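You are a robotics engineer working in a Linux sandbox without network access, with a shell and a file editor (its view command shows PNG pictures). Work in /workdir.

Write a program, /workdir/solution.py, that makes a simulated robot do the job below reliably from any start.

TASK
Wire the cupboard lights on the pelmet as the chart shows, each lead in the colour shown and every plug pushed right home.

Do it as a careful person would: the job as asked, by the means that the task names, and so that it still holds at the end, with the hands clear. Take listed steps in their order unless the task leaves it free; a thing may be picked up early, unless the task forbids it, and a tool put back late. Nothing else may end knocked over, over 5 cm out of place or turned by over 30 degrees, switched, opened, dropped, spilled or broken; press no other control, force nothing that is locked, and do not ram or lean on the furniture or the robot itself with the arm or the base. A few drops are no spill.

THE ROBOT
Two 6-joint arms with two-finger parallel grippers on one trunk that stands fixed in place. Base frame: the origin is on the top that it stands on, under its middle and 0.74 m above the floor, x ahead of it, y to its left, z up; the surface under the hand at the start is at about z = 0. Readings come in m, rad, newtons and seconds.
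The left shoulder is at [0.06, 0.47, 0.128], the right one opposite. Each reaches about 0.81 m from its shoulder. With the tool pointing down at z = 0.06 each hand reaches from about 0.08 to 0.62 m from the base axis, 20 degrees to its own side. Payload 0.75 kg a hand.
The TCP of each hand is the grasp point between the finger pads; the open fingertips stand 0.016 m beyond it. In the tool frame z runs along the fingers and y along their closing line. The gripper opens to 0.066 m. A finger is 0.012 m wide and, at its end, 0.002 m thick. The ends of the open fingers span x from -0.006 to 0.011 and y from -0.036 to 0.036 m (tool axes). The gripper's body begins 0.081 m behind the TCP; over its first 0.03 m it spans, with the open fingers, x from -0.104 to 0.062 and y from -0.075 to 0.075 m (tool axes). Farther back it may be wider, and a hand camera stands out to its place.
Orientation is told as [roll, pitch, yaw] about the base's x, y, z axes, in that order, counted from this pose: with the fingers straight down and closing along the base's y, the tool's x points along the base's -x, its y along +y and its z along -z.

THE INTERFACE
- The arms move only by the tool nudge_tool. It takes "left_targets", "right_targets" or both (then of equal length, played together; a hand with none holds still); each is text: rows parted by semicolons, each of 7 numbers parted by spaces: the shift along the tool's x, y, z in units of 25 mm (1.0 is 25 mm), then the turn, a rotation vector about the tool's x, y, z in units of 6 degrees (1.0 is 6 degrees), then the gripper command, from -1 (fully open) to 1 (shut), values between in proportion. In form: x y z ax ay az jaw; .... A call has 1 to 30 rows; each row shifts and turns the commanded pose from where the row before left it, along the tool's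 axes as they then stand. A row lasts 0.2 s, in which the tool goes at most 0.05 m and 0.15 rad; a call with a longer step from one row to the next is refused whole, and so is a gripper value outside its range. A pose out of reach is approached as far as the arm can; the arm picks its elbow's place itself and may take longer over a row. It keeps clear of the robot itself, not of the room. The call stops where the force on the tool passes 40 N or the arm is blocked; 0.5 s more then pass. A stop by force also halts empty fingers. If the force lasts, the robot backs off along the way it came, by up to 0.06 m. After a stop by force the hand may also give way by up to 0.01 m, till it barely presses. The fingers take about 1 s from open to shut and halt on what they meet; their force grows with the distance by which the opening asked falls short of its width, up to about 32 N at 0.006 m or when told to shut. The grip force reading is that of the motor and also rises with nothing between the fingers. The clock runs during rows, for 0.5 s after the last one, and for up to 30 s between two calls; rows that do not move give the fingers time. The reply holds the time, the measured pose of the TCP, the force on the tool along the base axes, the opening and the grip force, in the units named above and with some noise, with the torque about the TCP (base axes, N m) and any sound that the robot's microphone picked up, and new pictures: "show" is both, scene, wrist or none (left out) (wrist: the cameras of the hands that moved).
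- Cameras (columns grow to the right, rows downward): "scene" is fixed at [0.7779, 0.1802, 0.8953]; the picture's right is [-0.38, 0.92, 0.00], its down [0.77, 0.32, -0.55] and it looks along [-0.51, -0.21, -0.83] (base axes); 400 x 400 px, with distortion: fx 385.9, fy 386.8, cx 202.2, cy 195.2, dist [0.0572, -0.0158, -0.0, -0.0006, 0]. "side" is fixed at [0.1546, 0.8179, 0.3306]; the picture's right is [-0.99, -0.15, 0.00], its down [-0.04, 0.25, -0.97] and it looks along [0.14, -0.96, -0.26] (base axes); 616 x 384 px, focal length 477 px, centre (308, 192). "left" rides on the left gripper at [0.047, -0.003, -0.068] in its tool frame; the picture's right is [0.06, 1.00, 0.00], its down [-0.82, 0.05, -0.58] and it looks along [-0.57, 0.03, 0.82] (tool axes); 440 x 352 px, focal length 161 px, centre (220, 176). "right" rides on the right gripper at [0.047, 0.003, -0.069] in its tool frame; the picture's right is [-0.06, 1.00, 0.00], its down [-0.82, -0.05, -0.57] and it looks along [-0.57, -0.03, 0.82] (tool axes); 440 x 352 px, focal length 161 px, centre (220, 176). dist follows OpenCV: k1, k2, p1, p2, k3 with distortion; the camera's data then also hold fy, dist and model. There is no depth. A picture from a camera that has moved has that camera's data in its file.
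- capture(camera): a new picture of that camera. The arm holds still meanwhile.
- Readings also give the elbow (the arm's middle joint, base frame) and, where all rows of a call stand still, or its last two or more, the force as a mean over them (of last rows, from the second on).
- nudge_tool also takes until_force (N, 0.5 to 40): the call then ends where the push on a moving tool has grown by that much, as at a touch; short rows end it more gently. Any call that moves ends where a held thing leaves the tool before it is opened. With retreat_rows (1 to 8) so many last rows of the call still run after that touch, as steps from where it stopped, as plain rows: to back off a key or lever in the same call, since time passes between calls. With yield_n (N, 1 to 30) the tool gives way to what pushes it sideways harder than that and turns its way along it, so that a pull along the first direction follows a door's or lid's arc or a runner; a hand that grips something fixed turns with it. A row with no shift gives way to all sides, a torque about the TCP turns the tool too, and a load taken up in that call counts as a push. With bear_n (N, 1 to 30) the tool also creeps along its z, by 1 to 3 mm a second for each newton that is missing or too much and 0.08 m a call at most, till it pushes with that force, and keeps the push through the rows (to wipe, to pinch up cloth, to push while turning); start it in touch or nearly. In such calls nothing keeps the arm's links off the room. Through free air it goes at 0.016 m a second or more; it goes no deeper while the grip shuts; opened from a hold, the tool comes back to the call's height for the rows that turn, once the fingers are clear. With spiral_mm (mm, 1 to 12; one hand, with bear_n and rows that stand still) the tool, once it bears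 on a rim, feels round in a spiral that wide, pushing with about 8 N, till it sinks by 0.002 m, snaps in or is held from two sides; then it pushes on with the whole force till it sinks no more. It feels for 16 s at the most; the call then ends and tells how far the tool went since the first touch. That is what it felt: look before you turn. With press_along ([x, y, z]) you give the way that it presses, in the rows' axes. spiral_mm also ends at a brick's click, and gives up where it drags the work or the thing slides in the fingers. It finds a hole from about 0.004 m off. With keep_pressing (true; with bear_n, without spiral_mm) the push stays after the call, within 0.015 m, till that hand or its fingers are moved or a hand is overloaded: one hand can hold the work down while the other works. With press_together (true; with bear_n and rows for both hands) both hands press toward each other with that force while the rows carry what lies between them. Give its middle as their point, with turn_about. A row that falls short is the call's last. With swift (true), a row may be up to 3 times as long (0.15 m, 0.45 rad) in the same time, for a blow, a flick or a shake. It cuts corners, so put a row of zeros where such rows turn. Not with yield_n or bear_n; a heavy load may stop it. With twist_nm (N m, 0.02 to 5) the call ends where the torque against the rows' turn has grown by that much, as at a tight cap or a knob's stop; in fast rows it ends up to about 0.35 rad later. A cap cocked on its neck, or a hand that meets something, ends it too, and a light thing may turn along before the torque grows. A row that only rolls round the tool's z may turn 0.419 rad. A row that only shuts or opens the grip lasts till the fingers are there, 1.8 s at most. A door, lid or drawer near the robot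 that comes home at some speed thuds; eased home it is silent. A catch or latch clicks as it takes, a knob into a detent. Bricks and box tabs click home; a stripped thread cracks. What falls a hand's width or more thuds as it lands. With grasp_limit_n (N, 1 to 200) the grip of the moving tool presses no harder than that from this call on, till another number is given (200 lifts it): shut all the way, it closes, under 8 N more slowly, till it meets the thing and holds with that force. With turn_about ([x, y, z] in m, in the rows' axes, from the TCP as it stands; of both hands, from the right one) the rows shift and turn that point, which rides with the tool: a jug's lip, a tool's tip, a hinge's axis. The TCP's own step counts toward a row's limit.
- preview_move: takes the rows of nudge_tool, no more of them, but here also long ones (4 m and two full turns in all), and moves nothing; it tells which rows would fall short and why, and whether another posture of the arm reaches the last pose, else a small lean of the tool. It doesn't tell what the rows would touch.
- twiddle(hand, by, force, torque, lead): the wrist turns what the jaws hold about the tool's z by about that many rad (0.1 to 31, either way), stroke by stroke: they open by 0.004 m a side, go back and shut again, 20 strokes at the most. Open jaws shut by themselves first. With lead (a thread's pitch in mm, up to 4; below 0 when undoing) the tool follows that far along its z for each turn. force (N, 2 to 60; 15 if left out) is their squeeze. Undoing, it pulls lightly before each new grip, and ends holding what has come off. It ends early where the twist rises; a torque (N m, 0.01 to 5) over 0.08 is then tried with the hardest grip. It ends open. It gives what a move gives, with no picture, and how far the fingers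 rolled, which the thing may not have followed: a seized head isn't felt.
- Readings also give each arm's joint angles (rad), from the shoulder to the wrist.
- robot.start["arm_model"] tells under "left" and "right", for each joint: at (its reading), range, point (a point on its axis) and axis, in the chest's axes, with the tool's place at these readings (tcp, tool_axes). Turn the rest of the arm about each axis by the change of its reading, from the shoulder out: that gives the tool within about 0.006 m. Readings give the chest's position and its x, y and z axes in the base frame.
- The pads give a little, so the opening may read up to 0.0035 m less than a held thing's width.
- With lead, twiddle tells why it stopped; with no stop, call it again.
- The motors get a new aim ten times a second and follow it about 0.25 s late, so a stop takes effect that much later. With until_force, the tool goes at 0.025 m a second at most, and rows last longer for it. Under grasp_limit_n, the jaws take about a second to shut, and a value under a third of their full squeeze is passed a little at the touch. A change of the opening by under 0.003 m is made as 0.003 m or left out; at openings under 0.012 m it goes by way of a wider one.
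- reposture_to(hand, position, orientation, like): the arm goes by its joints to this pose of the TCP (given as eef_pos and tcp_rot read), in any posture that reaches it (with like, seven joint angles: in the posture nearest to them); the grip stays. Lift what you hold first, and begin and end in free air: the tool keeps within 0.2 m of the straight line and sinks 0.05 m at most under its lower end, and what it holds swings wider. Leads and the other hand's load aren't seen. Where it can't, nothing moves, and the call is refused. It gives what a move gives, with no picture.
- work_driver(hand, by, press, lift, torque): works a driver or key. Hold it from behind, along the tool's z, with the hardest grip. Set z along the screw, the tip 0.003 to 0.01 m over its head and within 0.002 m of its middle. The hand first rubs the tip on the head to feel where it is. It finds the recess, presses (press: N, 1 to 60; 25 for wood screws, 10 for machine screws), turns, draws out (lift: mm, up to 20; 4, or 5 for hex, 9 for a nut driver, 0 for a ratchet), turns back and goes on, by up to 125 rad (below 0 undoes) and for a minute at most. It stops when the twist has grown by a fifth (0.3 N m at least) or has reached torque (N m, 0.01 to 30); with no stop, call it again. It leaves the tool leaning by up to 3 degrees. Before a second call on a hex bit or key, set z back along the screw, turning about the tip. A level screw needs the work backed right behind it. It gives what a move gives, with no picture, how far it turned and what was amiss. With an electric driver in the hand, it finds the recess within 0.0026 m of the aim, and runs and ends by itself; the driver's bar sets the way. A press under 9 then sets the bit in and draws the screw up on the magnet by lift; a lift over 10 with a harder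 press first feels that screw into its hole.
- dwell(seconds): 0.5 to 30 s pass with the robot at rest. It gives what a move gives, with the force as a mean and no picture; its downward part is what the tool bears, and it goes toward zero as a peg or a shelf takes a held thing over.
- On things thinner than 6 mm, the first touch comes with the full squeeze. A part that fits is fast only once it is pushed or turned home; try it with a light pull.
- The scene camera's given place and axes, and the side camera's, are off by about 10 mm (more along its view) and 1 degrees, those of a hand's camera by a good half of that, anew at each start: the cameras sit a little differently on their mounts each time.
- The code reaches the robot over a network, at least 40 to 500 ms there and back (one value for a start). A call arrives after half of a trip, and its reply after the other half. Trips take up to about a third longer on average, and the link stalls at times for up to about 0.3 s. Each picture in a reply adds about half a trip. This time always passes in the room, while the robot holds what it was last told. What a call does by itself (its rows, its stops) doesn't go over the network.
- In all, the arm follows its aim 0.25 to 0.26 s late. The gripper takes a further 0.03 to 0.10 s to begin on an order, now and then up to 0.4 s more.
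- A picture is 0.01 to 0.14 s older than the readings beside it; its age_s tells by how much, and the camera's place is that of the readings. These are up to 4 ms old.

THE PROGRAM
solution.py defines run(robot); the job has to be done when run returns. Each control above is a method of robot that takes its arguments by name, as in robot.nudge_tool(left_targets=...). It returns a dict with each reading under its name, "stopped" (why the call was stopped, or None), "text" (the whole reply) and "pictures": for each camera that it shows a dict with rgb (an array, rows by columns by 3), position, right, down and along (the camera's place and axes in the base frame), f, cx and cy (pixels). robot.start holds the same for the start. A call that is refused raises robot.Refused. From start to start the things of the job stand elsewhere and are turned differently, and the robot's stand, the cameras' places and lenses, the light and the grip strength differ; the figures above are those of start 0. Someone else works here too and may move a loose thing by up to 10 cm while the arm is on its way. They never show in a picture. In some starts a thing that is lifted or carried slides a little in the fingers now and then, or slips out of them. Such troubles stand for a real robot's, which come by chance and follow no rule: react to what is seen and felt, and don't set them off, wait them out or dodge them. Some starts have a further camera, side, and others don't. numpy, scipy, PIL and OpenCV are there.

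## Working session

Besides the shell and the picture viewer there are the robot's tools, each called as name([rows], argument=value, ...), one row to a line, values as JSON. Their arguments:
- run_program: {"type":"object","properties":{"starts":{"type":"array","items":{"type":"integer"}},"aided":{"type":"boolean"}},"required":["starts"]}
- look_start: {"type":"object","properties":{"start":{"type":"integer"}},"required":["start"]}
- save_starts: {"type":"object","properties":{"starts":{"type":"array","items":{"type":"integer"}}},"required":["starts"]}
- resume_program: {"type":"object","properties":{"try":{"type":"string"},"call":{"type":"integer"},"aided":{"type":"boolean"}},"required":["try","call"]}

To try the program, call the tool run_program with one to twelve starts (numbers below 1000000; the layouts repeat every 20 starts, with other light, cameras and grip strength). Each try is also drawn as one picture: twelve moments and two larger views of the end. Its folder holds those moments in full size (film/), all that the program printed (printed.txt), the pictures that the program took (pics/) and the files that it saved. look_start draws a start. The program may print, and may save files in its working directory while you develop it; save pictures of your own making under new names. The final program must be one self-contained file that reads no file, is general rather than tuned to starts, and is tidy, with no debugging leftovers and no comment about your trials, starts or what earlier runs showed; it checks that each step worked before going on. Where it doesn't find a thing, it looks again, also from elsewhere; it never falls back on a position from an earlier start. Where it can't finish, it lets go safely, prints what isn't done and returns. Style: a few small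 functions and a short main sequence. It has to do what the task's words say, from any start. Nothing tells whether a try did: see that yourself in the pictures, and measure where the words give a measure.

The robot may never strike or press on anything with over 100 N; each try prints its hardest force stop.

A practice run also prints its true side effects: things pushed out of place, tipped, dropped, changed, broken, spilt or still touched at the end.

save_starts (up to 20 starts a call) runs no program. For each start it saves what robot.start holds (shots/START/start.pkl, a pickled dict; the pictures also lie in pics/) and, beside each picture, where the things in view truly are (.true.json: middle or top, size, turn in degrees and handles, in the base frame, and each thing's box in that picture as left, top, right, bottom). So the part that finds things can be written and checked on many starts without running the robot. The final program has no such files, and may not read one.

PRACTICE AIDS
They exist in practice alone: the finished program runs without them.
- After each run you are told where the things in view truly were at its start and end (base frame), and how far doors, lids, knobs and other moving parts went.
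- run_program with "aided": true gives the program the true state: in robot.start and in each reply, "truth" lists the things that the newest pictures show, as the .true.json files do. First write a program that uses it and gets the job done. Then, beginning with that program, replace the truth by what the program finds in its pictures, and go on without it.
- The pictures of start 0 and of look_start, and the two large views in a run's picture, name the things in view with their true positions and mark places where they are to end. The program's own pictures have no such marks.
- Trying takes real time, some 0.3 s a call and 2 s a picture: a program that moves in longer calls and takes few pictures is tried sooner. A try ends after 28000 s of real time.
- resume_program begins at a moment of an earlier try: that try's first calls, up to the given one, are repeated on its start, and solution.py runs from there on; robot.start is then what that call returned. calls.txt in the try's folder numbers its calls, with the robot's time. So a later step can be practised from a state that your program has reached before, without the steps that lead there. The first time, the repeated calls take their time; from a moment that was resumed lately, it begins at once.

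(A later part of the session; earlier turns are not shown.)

View /workdir/v/a.png

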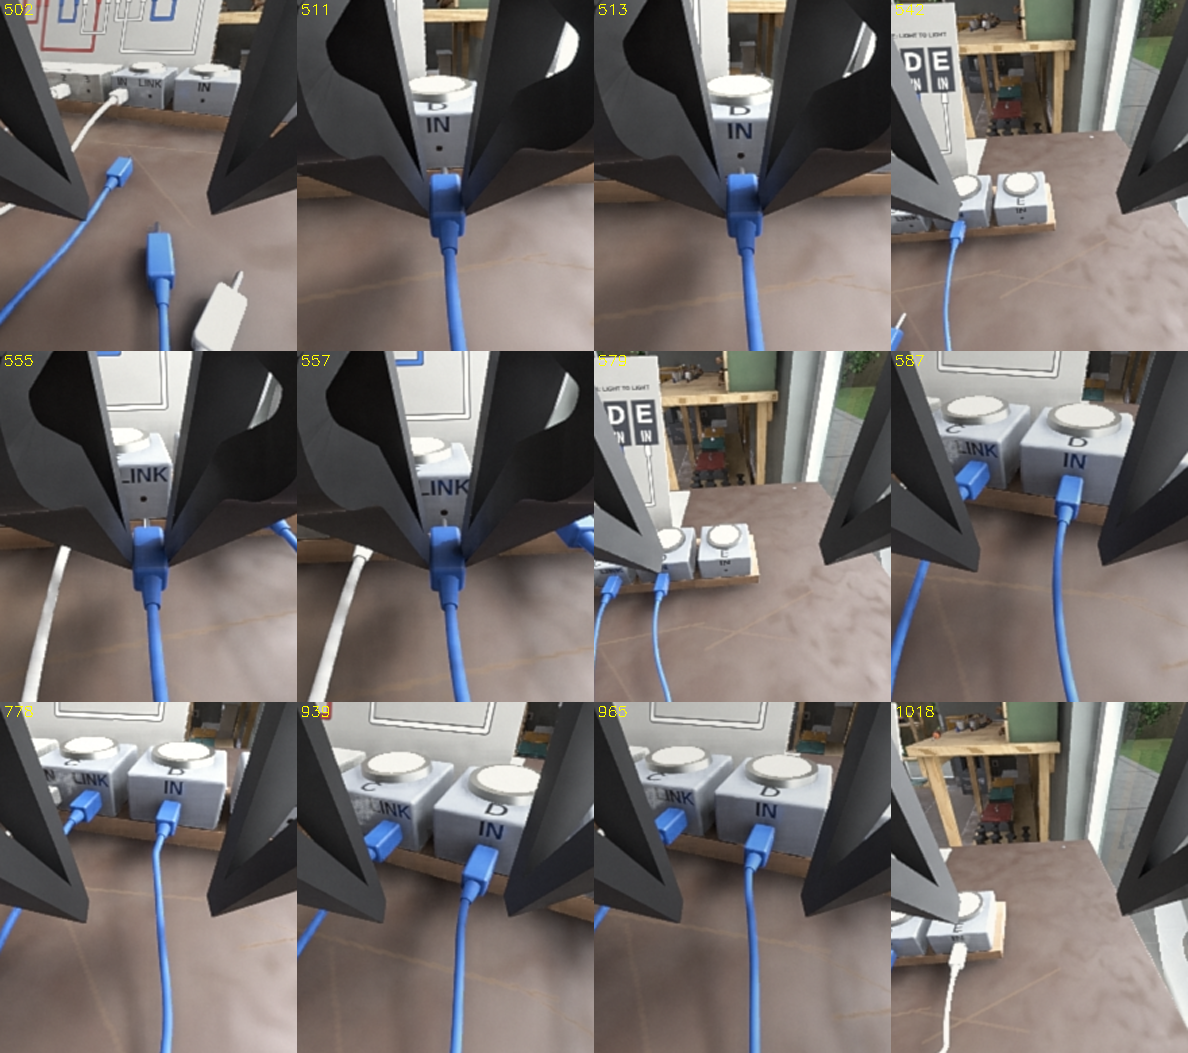

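```bash
cd /workdir && wc -l runs/033_start339/calls.txt; head -3 runs/033_start339/calls.txt; awk '{n=$4; sub("nudge_tool","n",n); sub("reposture_to","REP",n); sub("preview_move","PRE",n); if ($1>=440 && $1<=570) printf "%s:%s%s ", $1, (n=="n"?"":n"@"), $2-p; p=$2}' runs/033_start339/calls.txt; echo; ls runs/033_start339; sed -n 14,19p runs/033_start339/printed.txt | cut -c1-120; tail -3 runs/033_start339/calls.txt
```

```text
951 runs/033_start339/calls.txt
1 1.9 s reposture_to
2 3.7 s reposture_to
3 7.2 s nudge_tool
440:3.4 441:1 442:3.2 443:0.9 444:REP@1.2 445:PRE@4.8 446:2.6 447:2 448:1 449:2.2 450:2.4 451:1.9 452:1.6 453:1.9 454:2.4 455:2 456:1.1 457:2 458:1 459:2 460:1.6 461:1.9 462:2.1 463:1.9 464:2.1 465:2 466:2 467:1.8 468:1.8 469:1.8 470:1.7 471:1.6 472:1.9 473:1.6 474:1.7 475:1.6 476:1.3 477:1.8 478:1.4 479:3.1 480:0.9 481:3.4 482:0.9 483:3.4 484:1.1 485:2.9 486:1 487:REP@1.2 488:PRE@7.6 489:2.8 490:2 491:1 492:2.2 493:2.3 494:1.6 495:1.4 496:2 497:1.8 498:2.2 499:1 500:2 501:1 502:2.1 503:1.6 504:2 505:1.9 506:2 507:2 508:2 509:1.6 510:2.1 511:1.6 512:1.4 513:1.8 514:1.4 515:2.6 516:1 517:3.2 518:1 519:3.4 520:1 521:3.3 522:0.9 523:REP@1.3 524:8.8 525:1.8 526:1.8 527:PRE@0.6 528:2.8 529:2 530:1 531:2.1 532:2.2 533:1.8 534:1.6 535:1.6 536:1.6 537:1.6 538:1.6 539:1.8 540:1.6 541:2.8 542:1 543:3.2 544:1 545:3.4 546:1 547:3.2 548:1 549:REP@1.2 550:PRE@7.2 551:2.5 552:2 553:1 554:2.4 555:2.4 556:1.6 557:6 558:1.6 559:1.4 560:1.8 561:PRE@0.6 562:1.6 563:2 564:2.1 565:0.9 566:2.2 567:2.2 568:1.8 569:1.6 570:1.6 
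calls.txt
film
film.png
pics
printed.txt
solution.py
Setback: stopped in row 6 (right hand): the force on the tool passed its limit at 40 N (the readings are from after the 
Setback: stopped in row 6 (right hand): the force on the tool passed its limit at 40 N (the readings are from after the 
Setback: stopped in row 5 (right hand): the force on the tool passed its limit at 40 N (the readings are from after the 
Setback: stopped in row 6 (right hand): the arm was blocked; the commanded pose is now the measured one
Setback: the plug lies too near the pelmet
Setback: the fingers hold the wrong thing
949 1971.6 s nudge_tool
950 1972.6 s nudge_tool
951 1973.8 s reposture_to
```

```bash
cd /workdir && cat > solution.py <<'E'
def run(robot):
    print([l for l in robot.start["text"].split("\n") if not l.startswith(("left", "chest", "right_elbow", "right_joint"))])
E
```

```text
(no output)
```

resume_program(try="033_start339", call=471)

```text
start 339: the program ran to its end; ended at 986 s after 0 calls; force stops 12, the hardest at 40 N; side effects: lights blue b is still touched; picture: runs/034_start339/film.png
truly, at the start (base frame, m): red lead middle [0.114, 0.221, 0.004]; red plug middle [0.214, 0.287, 0.007], turned -70.0 degrees; red plug middle [0.232, 0.234, 0.007], turned -70.0 degrees; blue lead middle [0.194, 0.21, 0.003]; blue plug middle [0.304, 0.262, 0.007], turned -78.0 degrees; blue plug middle [0.316, 0.207, 0.007], turned -78.0 degrees; red lead middle [0.167, 0.122, 0.003]; red plug middle [0.287, 0.155, 0.007], turned -83.0 degrees; red plug middle [0.278, 0.099, 0.007], turned -84.0 degrees; white lead middle [0.158, 0.047, 0.003]; white plug middle [0.273, 0.036, 0.007], turned -111.0 degrees; white plug middle [0.266, -0.017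, 0.007], turned -111.0 degrees; white lead middle [0.117, -0.126, 0.003]; white plug middle [0.23, -0.081, 0.007], turned -81.0 degrees; white plug middle [0.238, -0.136, 0.007], turned -81.0 degrees; blue lead middle [0.099, -0.241, 0.004]
truly, at the end (base frame, m): red lead middle [0.24, 0.277, 0.017]; red plug middle [0.352, 0.314, 0.034], turned -90.0 degrees; red plug middle [0.352, 0.248, 0.034], turned -90.0 degrees; blue lead middle [0.238, 0.117, 0.015]; blue plug middle [0.354, 0.146, 0.034], turned -90.0 degrees; blue plug middle [0.354, 0.083, 0.034], turned -90.0 degrees; red lead middle [0.248, 0.105, 0.016]; red plug middle [0.352, 0.212, 0.034], turned -90.0 degrees; red plug middle [0.352, -0.004, 0.034], turned -90.0 degrees; white lead middle [0.238, 0.007, 0.016]; white plug middle [0.354, 0.047, 0.034], turned -90.0 degrees; white plug middle [0.354, -0.04, 0.034], turned -90.0 degrees; white lead middle [0.238, -0.124, 0.016]; white plug middle [0.354, -0.076, 0.034], turned -90.0 degrees; white plug middle [0.354, -0.163, 0.034], turned -90.0 degrees; blue lead middle [0.193, -0.258, 0.013]
['time_s: 986.1', 'right_eef_pos: [0.3503, -0.2669, 0.0489]', 'right_tcp_rot: [0.005, -0.286, 0.002]', 'right_force: [-2.3, -2.4, -1.9]', 'right_mean force: [-2.56, -2.33, -1.7]', 'right_wrist_torque: [0.1, -0.28, 0.06]', 'right_width: 0.0117', 'right_finger_force: 33.4', "right joints allow a turn about the tool's z of: [2.094, -3.84]", 'head pan, tilt: [-0.007, 1.197]', 'stops so far: 14, the hardest at 40 N']
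```

```bash
cd /workdir && ls && wc -l src/*.py && cat src/g_job.py
```

```text
an1.py
an2.py
ba.py
blend_t.py
build.py
burn_t.py
cal.py
cal012.pkl
cal_t.py
chk.sh
chk2.sh
cov.pkl
cov_t.py
cv.py
dp_t.py
ent.py
explib.py
fin.py
final_v1.py
final_v2.py
foot_t.py
for.pkl
for_t.py
for_v.py
for_w.py
hov.pkl
hov.py
kin.py
lag.py
lay.pkl
lay.py
mont.py
mp.py
notes.txt
off.py
pf.py
pics
plan_t.py
prs.py
pv.py
reach_t.py
runs
sag.pkl
sag.py
sag2.py
sag3.py
shots
slk.py
sm.py
solution.py
src
src_018
src_020
src_021
src_022
src_024
src_027
src_029
src_030
src_031
src_032
src_033
start0
t.py
tr.py
trav_t.py
v
vw.py
  162 src/a_base.py
  100 src/b_calib.py
  149 src/c_map.py
   40 src/d_fit.py
  182 src/e_arm.py
  118 src/f_plan.py
  349 src/g_job.py
   86 src/z_dev.py
 1186 total


def park(arm):
    """Bring an arm out of the other's way."""
    with attempt():
        arm.travel(hand((0.27, 0.34 * arm.outward, 0.2)))
        arm.reposture(hand((0.25, 0.38 * arm.outward, 0.22)))


def front_shots(arms, shift):
    """Pictures of the sockets from several sides."""
    shots = []
    for arm in arms:
        for x, y, *angles in ((0.33, 0.16, 0, 45, 0), (0.35, 0.30, -30, 40, 0), (0.35, 0.20, 0, 20, -20),
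                              (0.33, 0.16, -40, 20, 0), (0.33, 0.10, 30, 25, 0), (0.36, 0.06, 0, 20, -25)):
            with attempt():
                angles = np.multiply(angles, DEG) * [arm.outward, 1, arm.outward]
                arm.travel(hand((x + shift, y * arm.outward, 0.12), *angles))
                shots.append(arm.shoot())
                dev_shot(*shots[-1])  #D
        park(arm)
    return shots


def calibrate(arms):
    """Find the pelmet and the arms' errors: of several first guesses, the one that explains the pictures best."""
    for shift in (0, -0.03, 0.02):
        guesses = [Calibration(distance) for distance in (0.36, 0.40, 0.44, 0.48)]
        for shot, guess in itertools.product(front_shots(arms, shift), guesses):
            guess.update(*shot, range(14))
        best = max(guesses, key=lambda guess: guess.score)
        dev_note("CAL", [round(guess.score) for guess in guesses], best.mean[:3])  #D
        if best.score > 350:
            return best
    raise Setback("the sockets aren't found")


def survey(arm, free, shift):
    """Views of the arm's half of the table; the arm ends out of the other's way."""
    views, arm.opening = [], 0.066
    middle = 0.6 * arm.calibration.mean[0] + shift / 2
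    for x, y, pitch in ((0.02, 0.12, 17), (-0.02, 0.12, -18), (-0.02, 0.36, -18), (0.02, 0.36, 17)):
        pose = hand((middle + x, (y + shift) * arm.outward, 0.21), pitch=pitch * DEG)
        with attempt():
            arm.travel(pose)
            views.append(arm.look(free))
    with attempt():
        arm.reposture(pose)
    return views


def hover(arm, goal, free):
    """A View from above a pose of the hand, and its map."""
    arm.opening = 0.05
    arm.check(goal)
    arm.travel(raised(goal, 0.04))
    view = arm.look(free)
    return view, TableMap([view], arm.calibration.pelmet(), set(range(14)) - free)


def locate(view, table, colour, plug, sure):
    """The exact spot of a plug in a close view, or None if it doesn't show there and isn't sure to be there."""
    for spot in table.plugs(colour, plug[2] + np.arange(-24, 25, 4) * DEG) + [plug] * sure:
        if close(spot, plug, 0.02) > 0.5:
            guess = lying(spot) @ frame((-2 * MM, 0, 0))
            pose = fit_plug(view, guess, np.array([3 * MM, 2 * MM, 0.2 * MM, 0.02, 0.02, 0.1]))
            dev_note("hover", spot[3], table.cover(colour, np.r_[pose[:2, 3], np.arctan2(pose[1, 0], pose[0, 0])], 16))  #D
            return np.r_[pose[:2, 3], np.arctan2(pose[1, 0], pose[0, 0])]
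    return None


def take(arm, goal, thinnest, thickest):
    """Bring the open fingers down round a thing and shut them. Where they land on it, they try again."""
    pads, arm.opening = (0, 0, 0.012), AJAR
    for _ in range(3):
        arm.move(raised(goal, 0.014), 0.4)
        for height in (0.004, 0, 0, 0):
            place = apply(raised(goal, height), pads)
            arm.creep(pads, place)
            error = apply(arm.pose(), pads) - place
            dev_note("   err", error / MM)  #D
            if error[2] > 3.5 * MM or height == 0 and np.all(abs(error) < (1.5 * MM, 1.5 * MM, MM)):
                break
        if np.linalg.norm(error) < 3.5 * MM:
            arm.grip(0)
            dev_note("width", arm.width)  #D
            if thinnest < arm.width < thickest:
                return
            raise Setback("the fingers hold the wrong thing")
        dev_note("NOTE landed", error / MM)  #D
    raise Setback("something is in the fingers' way")


def pick(arm, plug):
    take(arm, lying(plug) @ GRIP, 10.5 * MM, 13.5 * MM)
    middle = apply(np.linalg.inv(arm.pose()), lying(plug)[:3, 3])
    arm.held = frame(middle * [1, 0, 1], turn_of(np.linalg.inv(GRIP)))


def tow(arm, table, colour, plug, free, skip):
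    """Take a plug's cable where that lies alone, and draw the plug gently back to a spot with room; returns that."""
    pinch = hand((0, 0, 10 * MM), pitch=10 * DEG)
    trail = np.array([spot[:3] for spot in table.follow(colour, plug)[0][skip:skip + 28] if spot[0] > 0.08
                      and not (cramped(arm.calibration.pelmet(), spot) or by_foot(spot))
                      and elbow(arm, lying(spot) @ pinch)])
    if not len(trail):
        raise Setback("the cable can't be reached")
    cost = table.rival(colour, trail) + 0.004 * np.arange(len(trail)) + 3 * (0.14 - trail[:, 0]).clip(0)
    spot = trail[cost.argmin()]
    near = hover(arm, lying(spot) @ pinch, free)[1]
    spot = near.centred(colour, spot)
    goal, room = lying(spot) @ pinch, table.room(spot[:2])
    dev_note("NOTE tow", (spot[:2] / MM).round(), (room[:2] / MM).round(), near.rival(colour, spot) * 100)  #D
    if near.rival(colour, spot)[0] > 0.33:
        raise Setback("another cable is too near")
    take(arm, goal, 0.7 * MM, 3.5 * MM)
    arm.move(raised(arm.pose(), 8 * MM), 0.3)
    end = lying(room) @ np.linalg.inv(lying(plug)) @ raised(goal, 8 * MM)
    short = [max(0.075 - end[0, 3], 0), 0, 0]
    arm.move(frame(short) @ end, 0.3, until_force=15)
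    return room + short


def put_down(arm, spot):
    arm.relax()
    arm.move(frame((-0.025, 0, 0)) @ arm.pose(), 0.3)
    arm.travel(raised(lying(spot), 2 * MM) @ np.linalg.inv(arm.held))


def let_go(arm, opening=AJAR):
    arm.held = None
    with attempt():
        arm.relax()
    with attempt():
        arm.grip(opening)
        arm.move(arm.pose() @ frame((0, 0, -0.04)), 0.6)


class Insertion:
    """Putting the plug that an arm holds into a socket."""

    def __init__(self, arm, socket, roll, free):
        self.arm, self.pin, self.socket, self.roll, self.free = arm, PIN[COLOUR[socket]], socket, roll, free

    def mouth(self):
        return seat(self.arm.calibration.pelmet(), self.socket) @ frame(self.arm.bias + [BODY[0], 0, 0])

    def tip(self):
        """The pin's tip in the tool frame."""
        if self.arm.width < 8 * MM:
            raise Setback("the plug has slipped out")
        return apply(self.arm.held, (BODY[0] + self.pin, 0, 0))

    def offset(self):
        """The pin's tip from the socket's mouth: inward, to the left and up."""
        return apply(np.linalg.inv(self.mouth()) @ self.arm.pose(), self.tip())

    def goal(self, depth, left=0.0, up=0.0):
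        """The hand's pose with the pin's tip at this offset."""
        plug = frame(np.array([depth, left, up]), (self.roll, 0, 0))
        return self.mouth() @ plug @ np.linalg.inv(frame(self.tip(), turn_of(self.arm.held)))

    def sight(self):
        """Find the socket and the plug in one picture."""
        arm, spread = self.arm, np.array([2.5 * MM, 1 * MM, 0.7 * MM, 0.02, 0.09, 0.03])
        view = arm.look(self.free)
        arm.held = np.linalg.inv(arm.pose()) @ fit_plug(view, arm.pose() @ arm.held, spread)

    def shorten(self, excess):
        """The pin ends that much short of where it was thought: move the plug along the line of sight."""
        sight = self.tip() - self.arm.mount[:3, 3]
        self.arm.held = frame(-excess * sight / (sight @ self.arm.held[:3, 0])) @ self.arm.held

    def press(self, force):
        """Push, and tell how deep the pin is then."""
        with attempt():
            self.arm.press(self.goal(*self.offset() + [MM, 0, 0]), self.tip(), self.mouth()[:3, 0], force)
        dev_note("press", force, self.offset() / MM, "snap" in self.arm.sounds)  #D
        return self.offset()[0]

    def enter(self, lift):
        """Creep up to the socket and on. Tells whether the pin went in."""
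        for depth in (-5 * MM, -2 * MM, 5 * MM):
            self.arm.creep(self.tip(), apply(self.mouth(), (depth, 0, lift)), depth < 0)
        dev_note("entry", lift / MM, self.offset() / MM)  #D
        return self.press(7) > 1.8 * MM and self.press(13) > 4.2 * MM

    def push(self):
        """Push harder and harder till the plug snaps in, then the last bit home. Tells whether it snapped."""
        forces = [17.5, 22, 26.5, 31, 35, 38, 33]
        while "snap" not in self.arm.sounds:
            if not forces:
                return False
            self.press(forces.pop(0))
        with attempt():
            self.arm.relax()
            dev_note("relaxed", (self.offset() + self.arm.bias) / MM - [self.pin / MM, 0, 0])  #D
            self.arm.bias += 0.4 * np.clip(self.offset() - [self.pin, 0, 0], -MM, MM)
            self.press(31)
        return True

    def run(self):
        arm, pushes = self.arm, 0
        arm.travel(self.goal(-0.022))
        dev_drop(arm)  #D
        self.sight()
        for lift in np.array([0, 0, -1.5, 1.5, -3, 3]) * MM:
            arm.move(self.goal(-0.010), 0.2)
            self.sight()
            entered = self.enter(lift)
            if entered and self.push():
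                return
            offset, pushes = self.offset(), pushes + entered
            arm.relax()
            arm.move(self.goal(-0.016, *offset[1:]), 0.2)
            if pushes == 2:
                break
            if not entered:
                self.shorten(np.clip(offset[0] - 0.5 * MM, -2 * MM, 2 * MM))
        raise Setback("the plug doesn't go in")


class Wiring:
    """What is known of the job: the free sockets, the latest views and where each socket's plug is."""

    def __init__(self, arms):
        self.arms, self.calibration = arms, None
        self.free, self.tries = set(range(14)), np.zeros(14, int)
        self.views, self.known, self.table = {}, {}, None
        self.misses = {colour: [] for colour in PIN}

    def begin(self):
        for arm in self.arms:
            arm.reposture(hand((0.25, 0.38 * arm.outward, 0.22)))
        self.calibration = calibrate(self.arms)
        for arm in self.arms:
            arm.calibration = self.calibration
        self.look(self.arms)

    def look(self, arms, shift=0.0):
        for view in itertools.chain(*self.views.values()):
            view.worth = 1e-4
        for arm in arms:
            self.views[arm] = survey(arm, self.free, shift)

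    def inspect(self):
        """Look along the sockets for plugs that have come out again."""
        shots = front_shots(self.arms, self.calibration.mean[0] - 0.45)
        empty = [socket for shot in shots for socket in self.calibration.update(*shot, range(14))[1]]
        dev_note("INSPECT", [empty.count(s) for s in range(14)], "free", sorted(self.free))  #D
        self.free |= {socket for socket in empty if empty.count(socket) > 1}
        if self.free:
            self.look(self.arms)

    def seats(self):
        pelmet = self.calibration.pelmet()
        return [np.r_[seat(pelmet, socket)[:2, 3], self.calibration.mean[2]] for socket in range(14)]

    def find(self):
        """The loose plugs in the latest views, by their sockets."""
        views, found = list(itertools.chain(*self.views.values())), {}
        self.table = TableMap(views, self.calibration.pelmet(), set(range(14)) - self.free)
        dev_map(self.table)  #D
        for colour in PIN:
            found.update(identify(self.table, colour, self.seats(), self.free, self.known, self.misses[colour]))
        self.known.update(found)
        return found

    def choose(self):
        """The next move as (arm, socket, roll). Where plugs are missing, it looks again from elsewhere."""
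        found = self.find()
        for shift in (0.04, -0.04, 0.07):
            if len(found) < len(self.free):
                dev_note("NOTE missing", sorted(self.free - set(found)))  #D
                self.look(self.arms, shift)
                found = self.find()
            costs = Order(self.seats(), self.known).costs(frozenset(self.free))
            dev_note("plan", "%.2f" % min(costs.values()))  #D
            if ADVERSE: costs = {s: np.random.rand() for s in costs}  #D
            for socket, plug in found.items():
                costs[socket] += 0.3 * max(self.tries[socket] - 1, 0) - 0.3 * plug[0]
                costs[socket] += 0.04 * (PARTNER[socket] in self.free)
            for socket in sorted(found, key=costs.get):
                arm, roll = reach(self.arms, self.calibration.pelmet(), found[socket], socket)
                if arm and self.tries[socket] < 10:
                    return arm, socket, roll
            while found:
                self.doubt(found.popitem()[0])
        raise Setback("no further plug can be found and reached")

    def doubt(self, socket):
        """Give up the spot where a socket's plug was thought to be."""
        self.misses[COLOUR[socket]].append(self.known.pop(socket))

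    def fetch(self, arm, socket):
        """Take a socket's plug into the hand; where something is in the fingers' way, draw it clear instead."""
        colour, plug, tries = COLOUR[socket], self.known[socket], self.tries[socket]
        with attempt():
            if cramped(self.calibration.pelmet(), plug):
                raise Setback("the plug lies too near the pelmet")
            view, table = hover(arm, lying(plug) @ GRIP, self.free)
            plug = locate(view, table, colour, plug, bool(tries and plug[3] > 0.6))
            if plug is not None:
                self.known[socket] = plug
                pick(arm, plug)
                dev_note("risk", Order(self.seats(), self.known).risks(self.free)[socket])  #D
                # Near the pelmet, wired cables are off the table: the fingers catch them from farther aside.
                span = 16 if self.calibration.mean[0] - plug[0] < 0.1 else 7
                alone = arm.width < 12.5 * MM and table.cover(colour, plug, span) < 0.25
                if alone or tries % 3 == 2:
                    return
        if plug is None or arm.width < 10.5 * MM:
            self.doubt(socket)
            raise Setback("the plug isn't there")
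        # Fingers that open wide inside a loop of cable would lift it.
        let_go(arm, min(arm.width + 7 * MM, AJAR))
        self.known[socket] = tow(arm, self.table, colour, plug, self.free, 3 + 4 * (tries % 4))

    def step(self, arm, socket, roll):
        """Take one plug to its socket. If it isn't in at the end, it lies on the table again."""
        dev_note("\nSTEP", COLOUR[socket], np.r_[self.known[socket][:4]], socket, arm.side, 99 if roll is None else roll / DEG)  #D
        arm.sounds = set()
        with attempt():
            self.fetch(arm, socket)
            if arm.held is not None and roll is not None:
                Insertion(arm, socket, roll, self.free).run()
                self.free.remove(socket)
                del self.known[socket]
        if socket in self.free and arm.held is not None and arm.width > 8 * MM:
            near = self.seats()[socket][0] - 0.09, 0 if roll is None else self.known[socket][1]
            self.known[socket] = self.table.room(near)
            with attempt():
                put_down(arm, self.known[socket])
        self.tries[socket] += 1
        let_go(arm)
        self.look([arm])
        if "pop" in arm.sounds or not self.free:
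            self.inspect()


def run(robot):
    wiring = Wiring([Arm(robot, side) for side in ("left", "right")])
    with attempt():
        wiring.begin()
        while wiring.free:
            wiring.step(*wiring.choose())
    for colour, *sockets in CHART:
        if wiring.free & set(sockets):
            print(f"Not done: the {colour} lead between sockets {sockets[0] + 1} and {sockets[1] + 1} from the left.")
```

```bash
cd /workdir && cat src/a_base.py src/e_arm.py
```

```text
"""Wire the cupboard lights on the pelmet as the chart shows.

The hand cameras find the row of sockets, which also tells the arms' own errors, and map the leads
on the table. Then plug after plug is picked, sighted against its socket and pushed home, in the
order that keeps wired cables off the loose plugs. At the end the sockets are looked over.
"""
import contextlib
import functools
import itertools

import cv2
import numpy as np
from scipy import ndimage, optimize
from scipy.spatial.transform import Rotation

MM = 0.001
DEG = np.pi / 180

# Sockets along the pelmet from its middle (left is positive) and their height over the table.
SOCKET_Y = MM * np.array([312, 246, 210, 144, 81, 45, -6, -42, -78, -114, -165, -201, -264, -345])
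SOCKET_Z = 34 * MM
# The chart: colour and the two sockets of each lead, the sockets counted from the left.
CHART = [("red", 0, 1), ("blue", 3, 4), ("red", 2, 6), ("white", 5, 7), ("white", 8, 10), ("blue", 11, 12),
         ("white", 9, 13)]
COLOUR = {socket: colour for colour, *pair in CHART for socket in pair}
PARTNER = {socket: sum(pair) - socket for _, *pair in CHART for socket in pair}

# A plug's frame is in the middle of its body, with x along the pin.
BODY = MM * np.array([13, 6.5, 6.5])
PIN = {"red": 10 * MM, "blue": 14 * MM, "white": 14 * MM}
TAIL = 23 * MM
CABLE = 0.385

# Corners of a shape round a finger, in the tool frame with y from the pad.
FINGER = MM * np.array([[10, -1.5, 17], [-3, -1.5, 17], [-45, -1.5, -70], [-45, 50, -70], [35, 50, -60],
                        [25, 45, -25]])


def frame(shift=(0, 0, 0), turn=(0, 0, 0)):
    """A 4 x 4 pose from a shift and a rotation vector."""
    pose = np.eye(4)
    pose[:3, :3] = cv2.Rodrigues(np.array(turn, float))[0]
    pose[:3, 3] = shift
    return pose


def hand(place, yaw=0.0, pitch=0.0, roll=0.0):
    """A tool pose; the pitch leans the fingers forward from straight down."""
    return frame(place, (0, 0, yaw)) @ frame(turn=(roll, 0, 0)) @ frame(turn=(0, np.pi - pitch, 0))


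def raised(pose, height):
    return frame((0, 0, height)) @ pose


def turn_of(pose):
    return Rotation.from_matrix(pose[:3, :3]).as_rotvec()


def apply(pose, points):
    return np.asarray(points, float) @ pose[:3, :3].T + pose[:3, 3]


def sample(image, places):
    """Values of an image at (column, row) places, interpolated; NaN outside."""
    flat = np.reshape(places, (-1, 2)).astype(np.float32)
    padded = np.resize(flat, (len(flat) // 1024 + 1, 1024, 2))
    values = cv2.remap(image, padded, None, cv2.INTER_LINEAR, borderValue=[np.nan] * 3)
    values = values.reshape(-1, *image.shape[2:])[:len(flat)]
    return values.reshape(np.shape(places)[:-1] + image.shape[2:])


def peaks(score, size, least):
    """Index rows of the local maxima of an array, the highest first."""
    found = np.argwhere((score == ndimage.maximum_filter(score, size)) & (score > least))
    return found[np.argsort(-score[tuple(found.T)])]


def slope(function, x, step=1e-5):
    """Value and Jacobian of a vector function."""
    value = function(x)
    return value, np.array([(function(x + d) - value) / step for d in step * np.eye(len(x))]).T


def lying(spot):
    """The pose of a plug on the table at (x, y, heading)."""
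    return frame((spot[0], spot[1], BODY[2]), (0, 0, spot[2]))


def seat(pelmet, socket, roll=0.0):
    """The pose of a plug that is home in a socket."""
    return pelmet @ frame((-BODY[0], SOCKET_Y[socket], SOCKET_Z), (roll, 0, 0))


# The hand on a plug, in the plug's frame, and the jaws' opening before and after.
GRIP = hand((-2.5 * MM, 0, 15.5 * MM), pitch=20 * DEG)
AJAR = 27 * MM


class Chain:
    """The kinematics of one arm."""
    JOINTS = [0, 1, 3, 4, 5, 6]

    def __init__(self, start, side):
        model, chest = start["arm_model"][side], np.array(start["chest position"])
        self.home = np.array(model["at"])[self.JOINTS]
        self.limits = np.array(model["range"])[self.JOINTS]
        self.points = np.array(model["point"])[self.JOINTS] + chest
        self.axes = np.array(model["axis"])[self.JOINTS]
        self.axes /= np.linalg.norm(self.axes, axis=1, keepdims=True)
        axes = Rotation.from_matrix(np.array(model["tool_axes"]).T)
        self.tool = frame(model["tcp"] + chest, axes.as_rotvec())

    def forward(self, q):
        """The tool's pose and its Jacobian (shift, turn) at joint angles q."""
        pose, points, axes = np.eye(4), [], []
        for point, axis, angle in zip(self.points, self.axes, q - self.home):
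            points.append(apply(pose, point))
            axes.append(pose[:3, :3] @ axis)
            link = frame(point, axis * angle)
            link[:3, 3] -= link[:3, :3] @ point
            pose = pose @ link
        pose = pose @ self.tool
        return pose, np.vstack([np.cross(axes, pose[:3, 3] - points).T, np.transpose(axes)])

    def pose(self, q):
        return self.forward(q)[0]

    def inverse(self, goal, q):
        """Joint angles near q that give the pose, or None."""
        for _ in range(40):
            pose, jacobian = self.forward(q)
            error = np.r_[goal[:3, 3] - pose[:3, 3], turn_of(goal @ np.linalg.inv(pose))]
            if abs(error).max() < 1e-5:
                return q
            step = np.linalg.solve(jacobian.T @ jacobian + 1e-5 * np.eye(6), jacobian.T @ error)
            q = q + step * min(1, 0.4 / abs(step).max())
        return None


class View:
    """A hand camera's picture, with the camera's pose in the base frame."""

    def __init__(self, picture, pose, hand=None, opening=0.066):
        self.rgb = picture["rgb"].astype(np.float32)
        self.focal, self.centre = picture["f"], np.array([picture["cx"], picture["cy"]]) - 0.5
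        self.pose, self.hand, self.opening, self.worth = pose, hand, opening, 1.0

    def project(self, points, pose=None):
        local = apply(np.linalg.inv(self.pose if pose is None else pose), points)
        return self.centre + self.focal * local[..., :2] / np.maximum(local[..., 2:], 5 * MM)

    def colours(self, points):
        return sample(self.rgb, self.project(points))

    def clear(self, shapes):
        """An image that is 1 where the fingers and these convex shapes leave the view free."""
        fingers = [apply(self.hand, (FINGER + [0, self.opening / 2, 0]) * [1, side, 1]) for side in (1, -1)]
        free = np.ones(self.rgb.shape[:2], np.float32)
        for corners in fingers + shapes:
            cv2.fillConvexPoly(free, cv2.convexHull(self.project(corners).astype(np.int32)), 0)
        return free


class Setback(Exception):
    """A step didn't work."""


@contextlib.contextmanager
def attempt():
    """Go on after the block if a step in it doesn't work."""
    try:
        yield
    except Setback as setback:
        dev_note("SETBACK", setback)  #D
        print("Setback:", setback)  #F


class Arm:
    """One arm, moved to true poses: its joints' offsets and friction are made up for."""
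    STIFFNESS = np.array([50, 300, 330, 100, 140, 10])
    SAG = 0.001 * np.array([0, -12, -7, 0, 0, 0])
    NOTICEABLE = 0.001 * np.array([0.4, 0.4, 0.6, 3, 2, 5])

    def __init__(self, robot, side):
        self.robot, self.side, self.calibration = robot, side, Calibration()
        self.chain = Chain(robot.start, side)
        self.outward, self.slot = (1, 3) if side == "left" else (-1, 15)
        self.read(robot.start)
        picture = robot.start["pictures"][side]
        axes = Rotation.from_matrix(np.transpose([picture["right"], picture["down"], picture["along"]]))
        self.mount = np.linalg.inv(self.chain.pose(self.q)) @ frame(picture["position"], axes.as_rotvec())
        self.aim, self.opening, self.held, self.bias = self.q, 0.066, None, np.zeros(3)
        self.sounds = set()
        # The aim must lie this far beyond a joint to move it: sag + friction, or sag - friction.
        self.sag, self.friction = self.SAG, 0.001 * np.array([3, 10, 6, 4, 4, 3])

    def read(self, reply):
        turn = Rotation.from_euler("xyz", reply[self.side + "_tcp_rot"]).as_rotvec()
        pose = frame(reply[self.side + "_eef_pos"], turn) @ hand((0, 0, 0))
        rough = np.array(reply[self.side + "_joint angles"])[Chain.JOINTS]
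        exact = self.chain.inverse(pose, rough)
        self.q, self.width = rough if exact is None else exact, reply[self.side + "_width"]
        return reply

    def offsets(self):
        return self.calibration.mean[self.slot:self.slot + 6] + self.calibration.play

    def pose(self):
        return self.chain.pose(self.q + self.offsets())

    def solve(self, pose, near=None):
        """Joint readings at which the tool truly has this pose."""
        q = self.chain.inverse(pose, self.chain.home if near is None else near + self.offsets())
        if q is None or min(*q - self.chain.limits[:, 0], *self.chain.limits[:, 1] - q) < 0.05:
            raise Setback("out of reach")
        return q - self.offsets()

    def shoot(self):
        """The arm, its joint angles and its camera's picture."""
        reply = self.send([self.aim], show="wrist")
        return self, self.q, reply["pictures"][self.side]

    def look(self, free):
        """A View from the hand's camera, placed by the free sockets that it shows."""
        view = self.calibration.update(*self.shoot(), free)[0]
        view.hand, view.opening = self.pose(), self.width
        dev_view(self, view, [])  #D
        return view

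    def targets(self, aims):
        """The argument with the rows that lead through these joint aims."""
        rows = []
        for before, aim in zip([self.aim, *aims], aims):
            step = np.linalg.inv(self.chain.pose(before)) @ self.chain.pose(aim)
            row = *step[:3, 3] / 0.025, *turn_of(step) / (6 * DEG), 1 - self.opening / 0.033
            rows.append(" ".join(f"{value:.5f}" for value in row))
        return {self.side + "_targets": "; ".join(rows)}

    def send(self, aims, **options):
        for first in range(0, len(aims), 30):
            part = aims[first:first + 30]
            reply = self.call(self.robot.nudge_tool, part[-1], **self.targets(part), **options)
        return reply

    def use(self, control, **arguments):
        try:
            return control(**arguments)
        except self.robot.Refused as refusal:
            raise Setback(refusal) from None

    def check(self, goal):
        """Make sure that the hand can come down on a pose without meeting the robot itself."""
        aims = [self.solve(raised(goal, height)) for height in (0.08, 0)]
        dev_note("preview", self.use(self.robot.preview_move, **self.targets(aims))["text"][:150]) if by_foot(goal[:2, 3]) else 0  #D
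        if "the robot's body" in self.use(self.robot.preview_move, **self.targets(aims))["text"]:
            raise Setback("the hand would meet the robot's body")

    def call(self, control, aim, **arguments):
        """Use a control of the robot that leaves the joints with this aim, unless it is stopped."""
        reply = self.read(self.use(control, **arguments))
        # Far from its aim without any force: the robot has dropped that aim, as it does to keep clear of itself.
        lag = np.linalg.norm((self.chain.pose(aim) - self.chain.pose(self.q))[:3, 3])
        behind = lag > 0.04 or abs(aim - self.sag - self.q)[[1, 2, 4]].max() > 0.05
        slack = behind and np.linalg.norm(reply[self.side + "_force"]) < 8
        if slack: dev_note("NOTE slack", lag)  #D
        self.aim = self.q + self.sag if reply["stopped"] or slack else aim
        dev_move(self, reply)  #D
        self.sounds |= {sound for sound in ("snap", "pop") if sound in reply["text"]}
        if reply["stopped"]:
            raise Setback(reply["stopped"])
        return reply

    def reposture(self, pose):
        """Go to a pose by the joints, which also fixes the robot's aim at a known place."""
        aim = self.chain.inverse(pose, self.chain.home)
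        angles = Rotation.from_matrix((pose @ hand((0, 0, 0)))[:3, :3]).as_euler("xyz")
        self.call(self.robot.reposture_to, aim, hand=self.side, position=pose[:3, 3].tolist(),
                  orientation=angles.tolist(), like=np.insert(aim, 2, 0).tolist())

    def follow(self, path, learn=True, **options):
        """Move along joint angles that begin at the present ones, and learn how far the joints trail."""
        moving = np.ptp(path, axis=0) > self.NOTICEABLE
        ways = np.sign(np.diff(path, axis=0))
        aims = np.where(moving, path[1:] + self.sag + ways * self.friction, self.aim)
        self.send([*aims, aims[-1]], **options)
        missing = np.clip(path[-1] - self.q, -0.006, 0.006) * moving * learn
        self.sag = np.clip(self.sag + 0.5 * missing, self.SAG - 0.014, self.SAG + 0.014)
        self.friction = np.maximum(self.friction + 0.1 * ways[-1] * missing, 0)

    def move(self, goal, pace=1.0, **options):
        """Move the tool on a straight line, easing in and out."""
        start, path = self.pose(), [self.q]
        shift, turn = goal[:3, 3] - start[:3, 3], turn_of(goal @ np.linalg.inv(start))
        count = 2 + int(max(np.linalg.norm(shift) / 0.025, np.linalg.norm(turn) / 0.075) / pace)
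        for part in (1 - np.cos(np.linspace(0, np.pi, count + 1)[1:])) / 2:
            pose = frame(start[:3, 3] + part * shift, part * turn) @ frame(turn=turn_of(start))
            path.append(self.solve(pose, path[-1]))
        self.follow(np.array(path), **options)

    def travel(self, goal, height=0.10):
        """Go to a pose by way of a height that clears the boxes and the plugs in them."""
        if self.pose()[2, 3] < height - 0.01:
            self.move(raised(self.pose(), height - self.pose()[2, 3]))
        low = goal[2, 3] < height - 0.01
        above = raised(goal, low * (height - goal[2, 3]))
        way = self.solve(above) - self.q
        if abs(way[5]) > 2:
            # The shortest turn might lead into the wrist's stop.
            self.move(self.chain.pose(self.q + way / 2 + self.offsets()))
        self.move(above)
        if low:
            self.move(goal, 0.5)

    def lever(self, point):
        """How a point of the tool moves with the joints."""
        return slope(lambda q: apply(self.chain.pose(q + self.offsets()), point), self.q)[1]

    def creep(self, point, place, learn=True):
        """Bring a point of the tool slowly to a place near by, with the three big joints alone."""
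        shift = place - apply(self.pose(), point)
        step = np.r_[np.linalg.solve(self.lever(point)[:, :3], shift), 0, 0, 0]
        self.follow(np.linspace(self.q, self.q + step, 3 + int(np.linalg.norm(shift) / (2 * MM))), learn)

    def grip(self, opening):
        self.opening = opening
        self.send([self.aim] * 2)

    def relax(self):
        """Take the push off the joints."""
        self.send(list(np.linspace(self.aim, self.q + self.sag, 5)[1:]))

    def press(self, pose, point, way, force):
        """Hold a pose and push a point of the tool along a way, rocking a little against jamming."""
        lever, push = self.lever(point), force * way
        # The soft waist bears only so much; the other joints make up for it.
        most = 0.059 * self.STIFFNESS[0] / np.linalg.norm(lever[:, 0])
        excess = lever[:, 0] @ push - np.clip(lever[:, 0] @ push, -most, most)
        aside = lever[:, 0] - (lever[:, 0] @ way) * way
        push = push - excess * aside / (aside @ aside)
        ways = np.tanh(2 * np.linalg.solve(self.chain.forward(self.q)[1], np.r_[way, 0, 0, 0]))
        aim = self.solve(pose, self.q) + self.sag + ways * self.friction + push @ lever / self.STIFFNESS
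        rock = 0.15 * force * lever[2] / self.STIFFNESS
        self.send([*np.linspace(self.aim, aim, 4)[1:], aim + rock, aim - rock, aim])
```

```bash
cd /workdir && cat solution.py; ls runs | tail -20; sed -n 455,500p runs/033_start339/calls.txt | cut -c1-220
```

```text
def run(robot):
    print([l for l in robot.start["text"].split("\n") if not l.startswith(("left", "chest", "right_elbow", "right_joint"))])
031_start259
032_start221
032_start232
032_start248
032_start279
032_start299
032_start319
033_start302
033_start304
033_start305
033_start306
033_start308
033_start310
033_start311
033_start313
033_start314
033_start316
033_start317
033_start339
034_start339
455 957.7 s nudge_tool
456 958.8 s nudge_tool
457 960.8 s nudge_tool
458 961.8 s nudge_tool
459 963.8 s nudge_tool
460 965.4 s nudge_tool
461 967.3 s nudge_tool
462 969.4 s nudge_tool
463 971.3 s nudge_tool
464 973.4 s nudge_tool
465 975.4 s nudge_tool
466 977.4 s nudge_tool
467 979.2 s nudge_tool
468 981.0 s nudge_tool
469 982.8 s nudge_tool
470 984.5 s nudge_tool
471 986.1 s nudge_tool
472 988.0 s nudge_tool
473 989.6 s nudge_tool
474 991.3 s nudge_tool
475 992.9 s nudge_tool
476 994.2 s nudge_tool
477 996.0 s nudge_tool
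478 997.4 s nudge_tool
479 1000.5 s nudge_tool
480 1001.4 s nudge_tool
481 1004.8 s nudge_tool
482 1005.7 s nudge_tool
483 1009.1 s nudge_tool
484 1010.2 s nudge_tool
485 1013.1 s nudge_tool
486 1014.1 s nudge_tool
487 1015.3 s reposture_to
488 1022.9 s preview_move
489 1025.7 s nudge_tool
490 1027.7 s nudge_tool
491 1028.7 s nudge_tool
492 1030.9 s nudge_tool
493 1033.2 s nudge_tool
494 1034.8 s nudge_tool
495 1036.2 s nudge_tool
496 1038.2 s nudge_tool
497 1040.0 s nudge_tool
498 1042.2 s nudge_tool
499 1043.2 s nudge_tool
500 1045.2 s nudge_tool
```

resume_program(try="033_start339", call=472)

```text
start 339: the program ran to its end; ended at 988 s after 0 calls; force stops 1, the hardest at 40 N; side effects: lights blue b is still touched; picture: runs/035_start339/film.png
truly, at the start (base frame, m): red lead middle [0.114, 0.221, 0.004]; red plug middle [0.214, 0.287, 0.007], turned -70.0 degrees; red plug middle [0.232, 0.234, 0.007], turned -70.0 degrees; blue lead middle [0.194, 0.21, 0.003]; blue plug middle [0.304, 0.262, 0.007], turned -78.0 degrees; blue plug middle [0.316, 0.207, 0.007], turned -78.0 degrees; red lead middle [0.167, 0.122, 0.003]; red plug middle [0.287, 0.155, 0.007], turned -83.0 degrees; red plug middle [0.278, 0.099, 0.007], turned -84.0 degrees; white lead middle [0.158, 0.047, 0.003]; white plug middle [0.273, 0.036, 0.007], turned -111.0 degrees; white plug middle [0.266, -0.017, 0.007], turned -111.0 degrees; white lead middle [0.117, -0.126, 0.003]; white plug middle [0.23, -0.081, 0.007], turned -81.0 degrees; white plug middle [0.238, -0.136, 0.007], turned -81.0 degrees; blue lead middle [0.099, -0.241, 0.004]
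truly, at the end (base frame, m): red lead middle [0.24, 0.277, 0.017]; red plug middle [0.352, 0.314, 0.034], turned -90.0 degrees; red plug middle [0.352, 0.248, 0.034], turned -90.0 degrees; blue lead middle [0.238, 0.117, 0.015]; blue plug middle [0.354, 0.146, 0.034], turned -90.0 degrees; blue plug middle [0.354, 0.083, 0.034], turned -90.0 degrees; red lead middle [0.248, 0.105, 0.016]; red plug middle [0.352, 0.212, 0.034], turned -90.0 degrees; red plug middle [0.352, -0.004, 0.034], turned -90.0 degrees; white lead middle [0.238, 0.007, 0.016]; white plug middle [0.354, 0.047, 0.034], turned -90.0 degrees; white plug middle [0.354, -0.04, 0.034], turned -90.0 degrees; white lead middle [0.238, -0.124, 0.016]; white plug middle [0.354, -0.076, 0.034], turned -90.0 degrees; white plug middle [0.354, -0.163, 0.034], turned -90.0 degrees; blue lead middle [0.193, -0.257, 0.012]
['time_s: 988.0', 'right_eef_pos: [0.3494, -0.2671, 0.0487]', 'right_tcp_rot: [0.002, -0.316, 0.003]', 'right_force: [-1.1, -0.2, -0.6]', 'right_wrist_torque: [0.14, -0.26, 0.04]', 'right_width: 0.012', 'right_finger_force: 32.8', "right joints allow a turn about the tool's z of: [2.094, -4.014]", 'head pan, tilt: [-0.007, 1.197]', 'stops so far: 15, the hardest at 40 N', 'stopped in row 6 (right hand): the force on the tool passed its limit at 40 N (the readings are from after the stop); the commanded pose is now the measured one']
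```

resume_program(try="033_start339", call=465)

```text
start 339: the program ran to its end; ended at 976 s after 0 calls; force stops 8, the hardest at 40 N; side effects: lights blue b is still touched; picture: runs/036_start339/film.png
truly, at the start (base frame, m): red lead middle [0.114, 0.221, 0.004]; red plug middle [0.214, 0.287, 0.007], turned -70.0 degrees; red plug middle [0.232, 0.234, 0.007], turned -70.0 degrees; blue lead middle [0.194, 0.21, 0.003]; blue plug middle [0.304, 0.262, 0.007], turned -78.0 degrees; blue plug middle [0.316, 0.207, 0.007], turned -78.0 degrees; red lead middle [0.167, 0.122, 0.003]; red plug middle [0.287, 0.155, 0.007], turned -83.0 degrees; red plug middle [0.278, 0.099, 0.007], turned -84.0 degrees; white lead middle [0.158, 0.047, 0.003]; white plug middle [0.273, 0.036, 0.007], turned -111.0 degrees; white plug middle [0.266, -0.017, 0.007], turned -111.0 degrees; white lead middle [0.117, -0.126, 0.003]; white plug middle [0.23, -0.081, 0.007], turned -81.0 degrees; white plug middle [0.238, -0.136, 0.007], turned -81.0 degrees; blue lead middle [0.099, -0.241, 0.004]
truly, at the end (base frame, m): red lead middle [0.24, 0.277, 0.017]; red plug middle [0.352, 0.314, 0.034], turned -90.0 degrees; red plug middle [0.352, 0.248, 0.034], turned -90.0 degrees; blue lead middle [0.238, 0.117, 0.015]; blue plug middle [0.354, 0.146, 0.034], turned -90.0 degrees; blue plug middle [0.354, 0.083, 0.034], turned -90.0 degrees; red lead middle [0.248, 0.105, 0.016]; red plug middle [0.352, 0.212, 0.034], turned -90.0 degrees; red plug middle [0.352, -0.004, 0.034], turned -90.0 degrees; white lead middle [0.238, 0.007, 0.016]; white plug middle [0.354, 0.047, 0.034], turned -90.0 degrees; white plug middle [0.354, -0.04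, 0.034], turned -90.0 degrees; white lead middle [0.238, -0.124, 0.016]; white plug middle [0.354, -0.076, 0.034], turned -90.0 degrees; white plug middle [0.354, -0.163, 0.034], turned -90.0 degrees; blue lead middle [0.19, -0.257, 0.013]
['time_s: 975.4', 'right_eef_pos: [0.3455, -0.2661, 0.0491]', 'right_tcp_rot: [-0.004, -0.285, 0.009]', 'right_force: [-27.3, 2.1, 4.3]', 'right_wrist_torque: [-0.03, 0.17, 0.07]', 'right_width: 0.0117', 'right_finger_force: 32.8', "right joints allow a turn about the tool's z of: [2.094, -3.84]", 'head pan, tilt: [-0.007, 1.197]', 'stops so far: 10, the hardest at 40 N']
```

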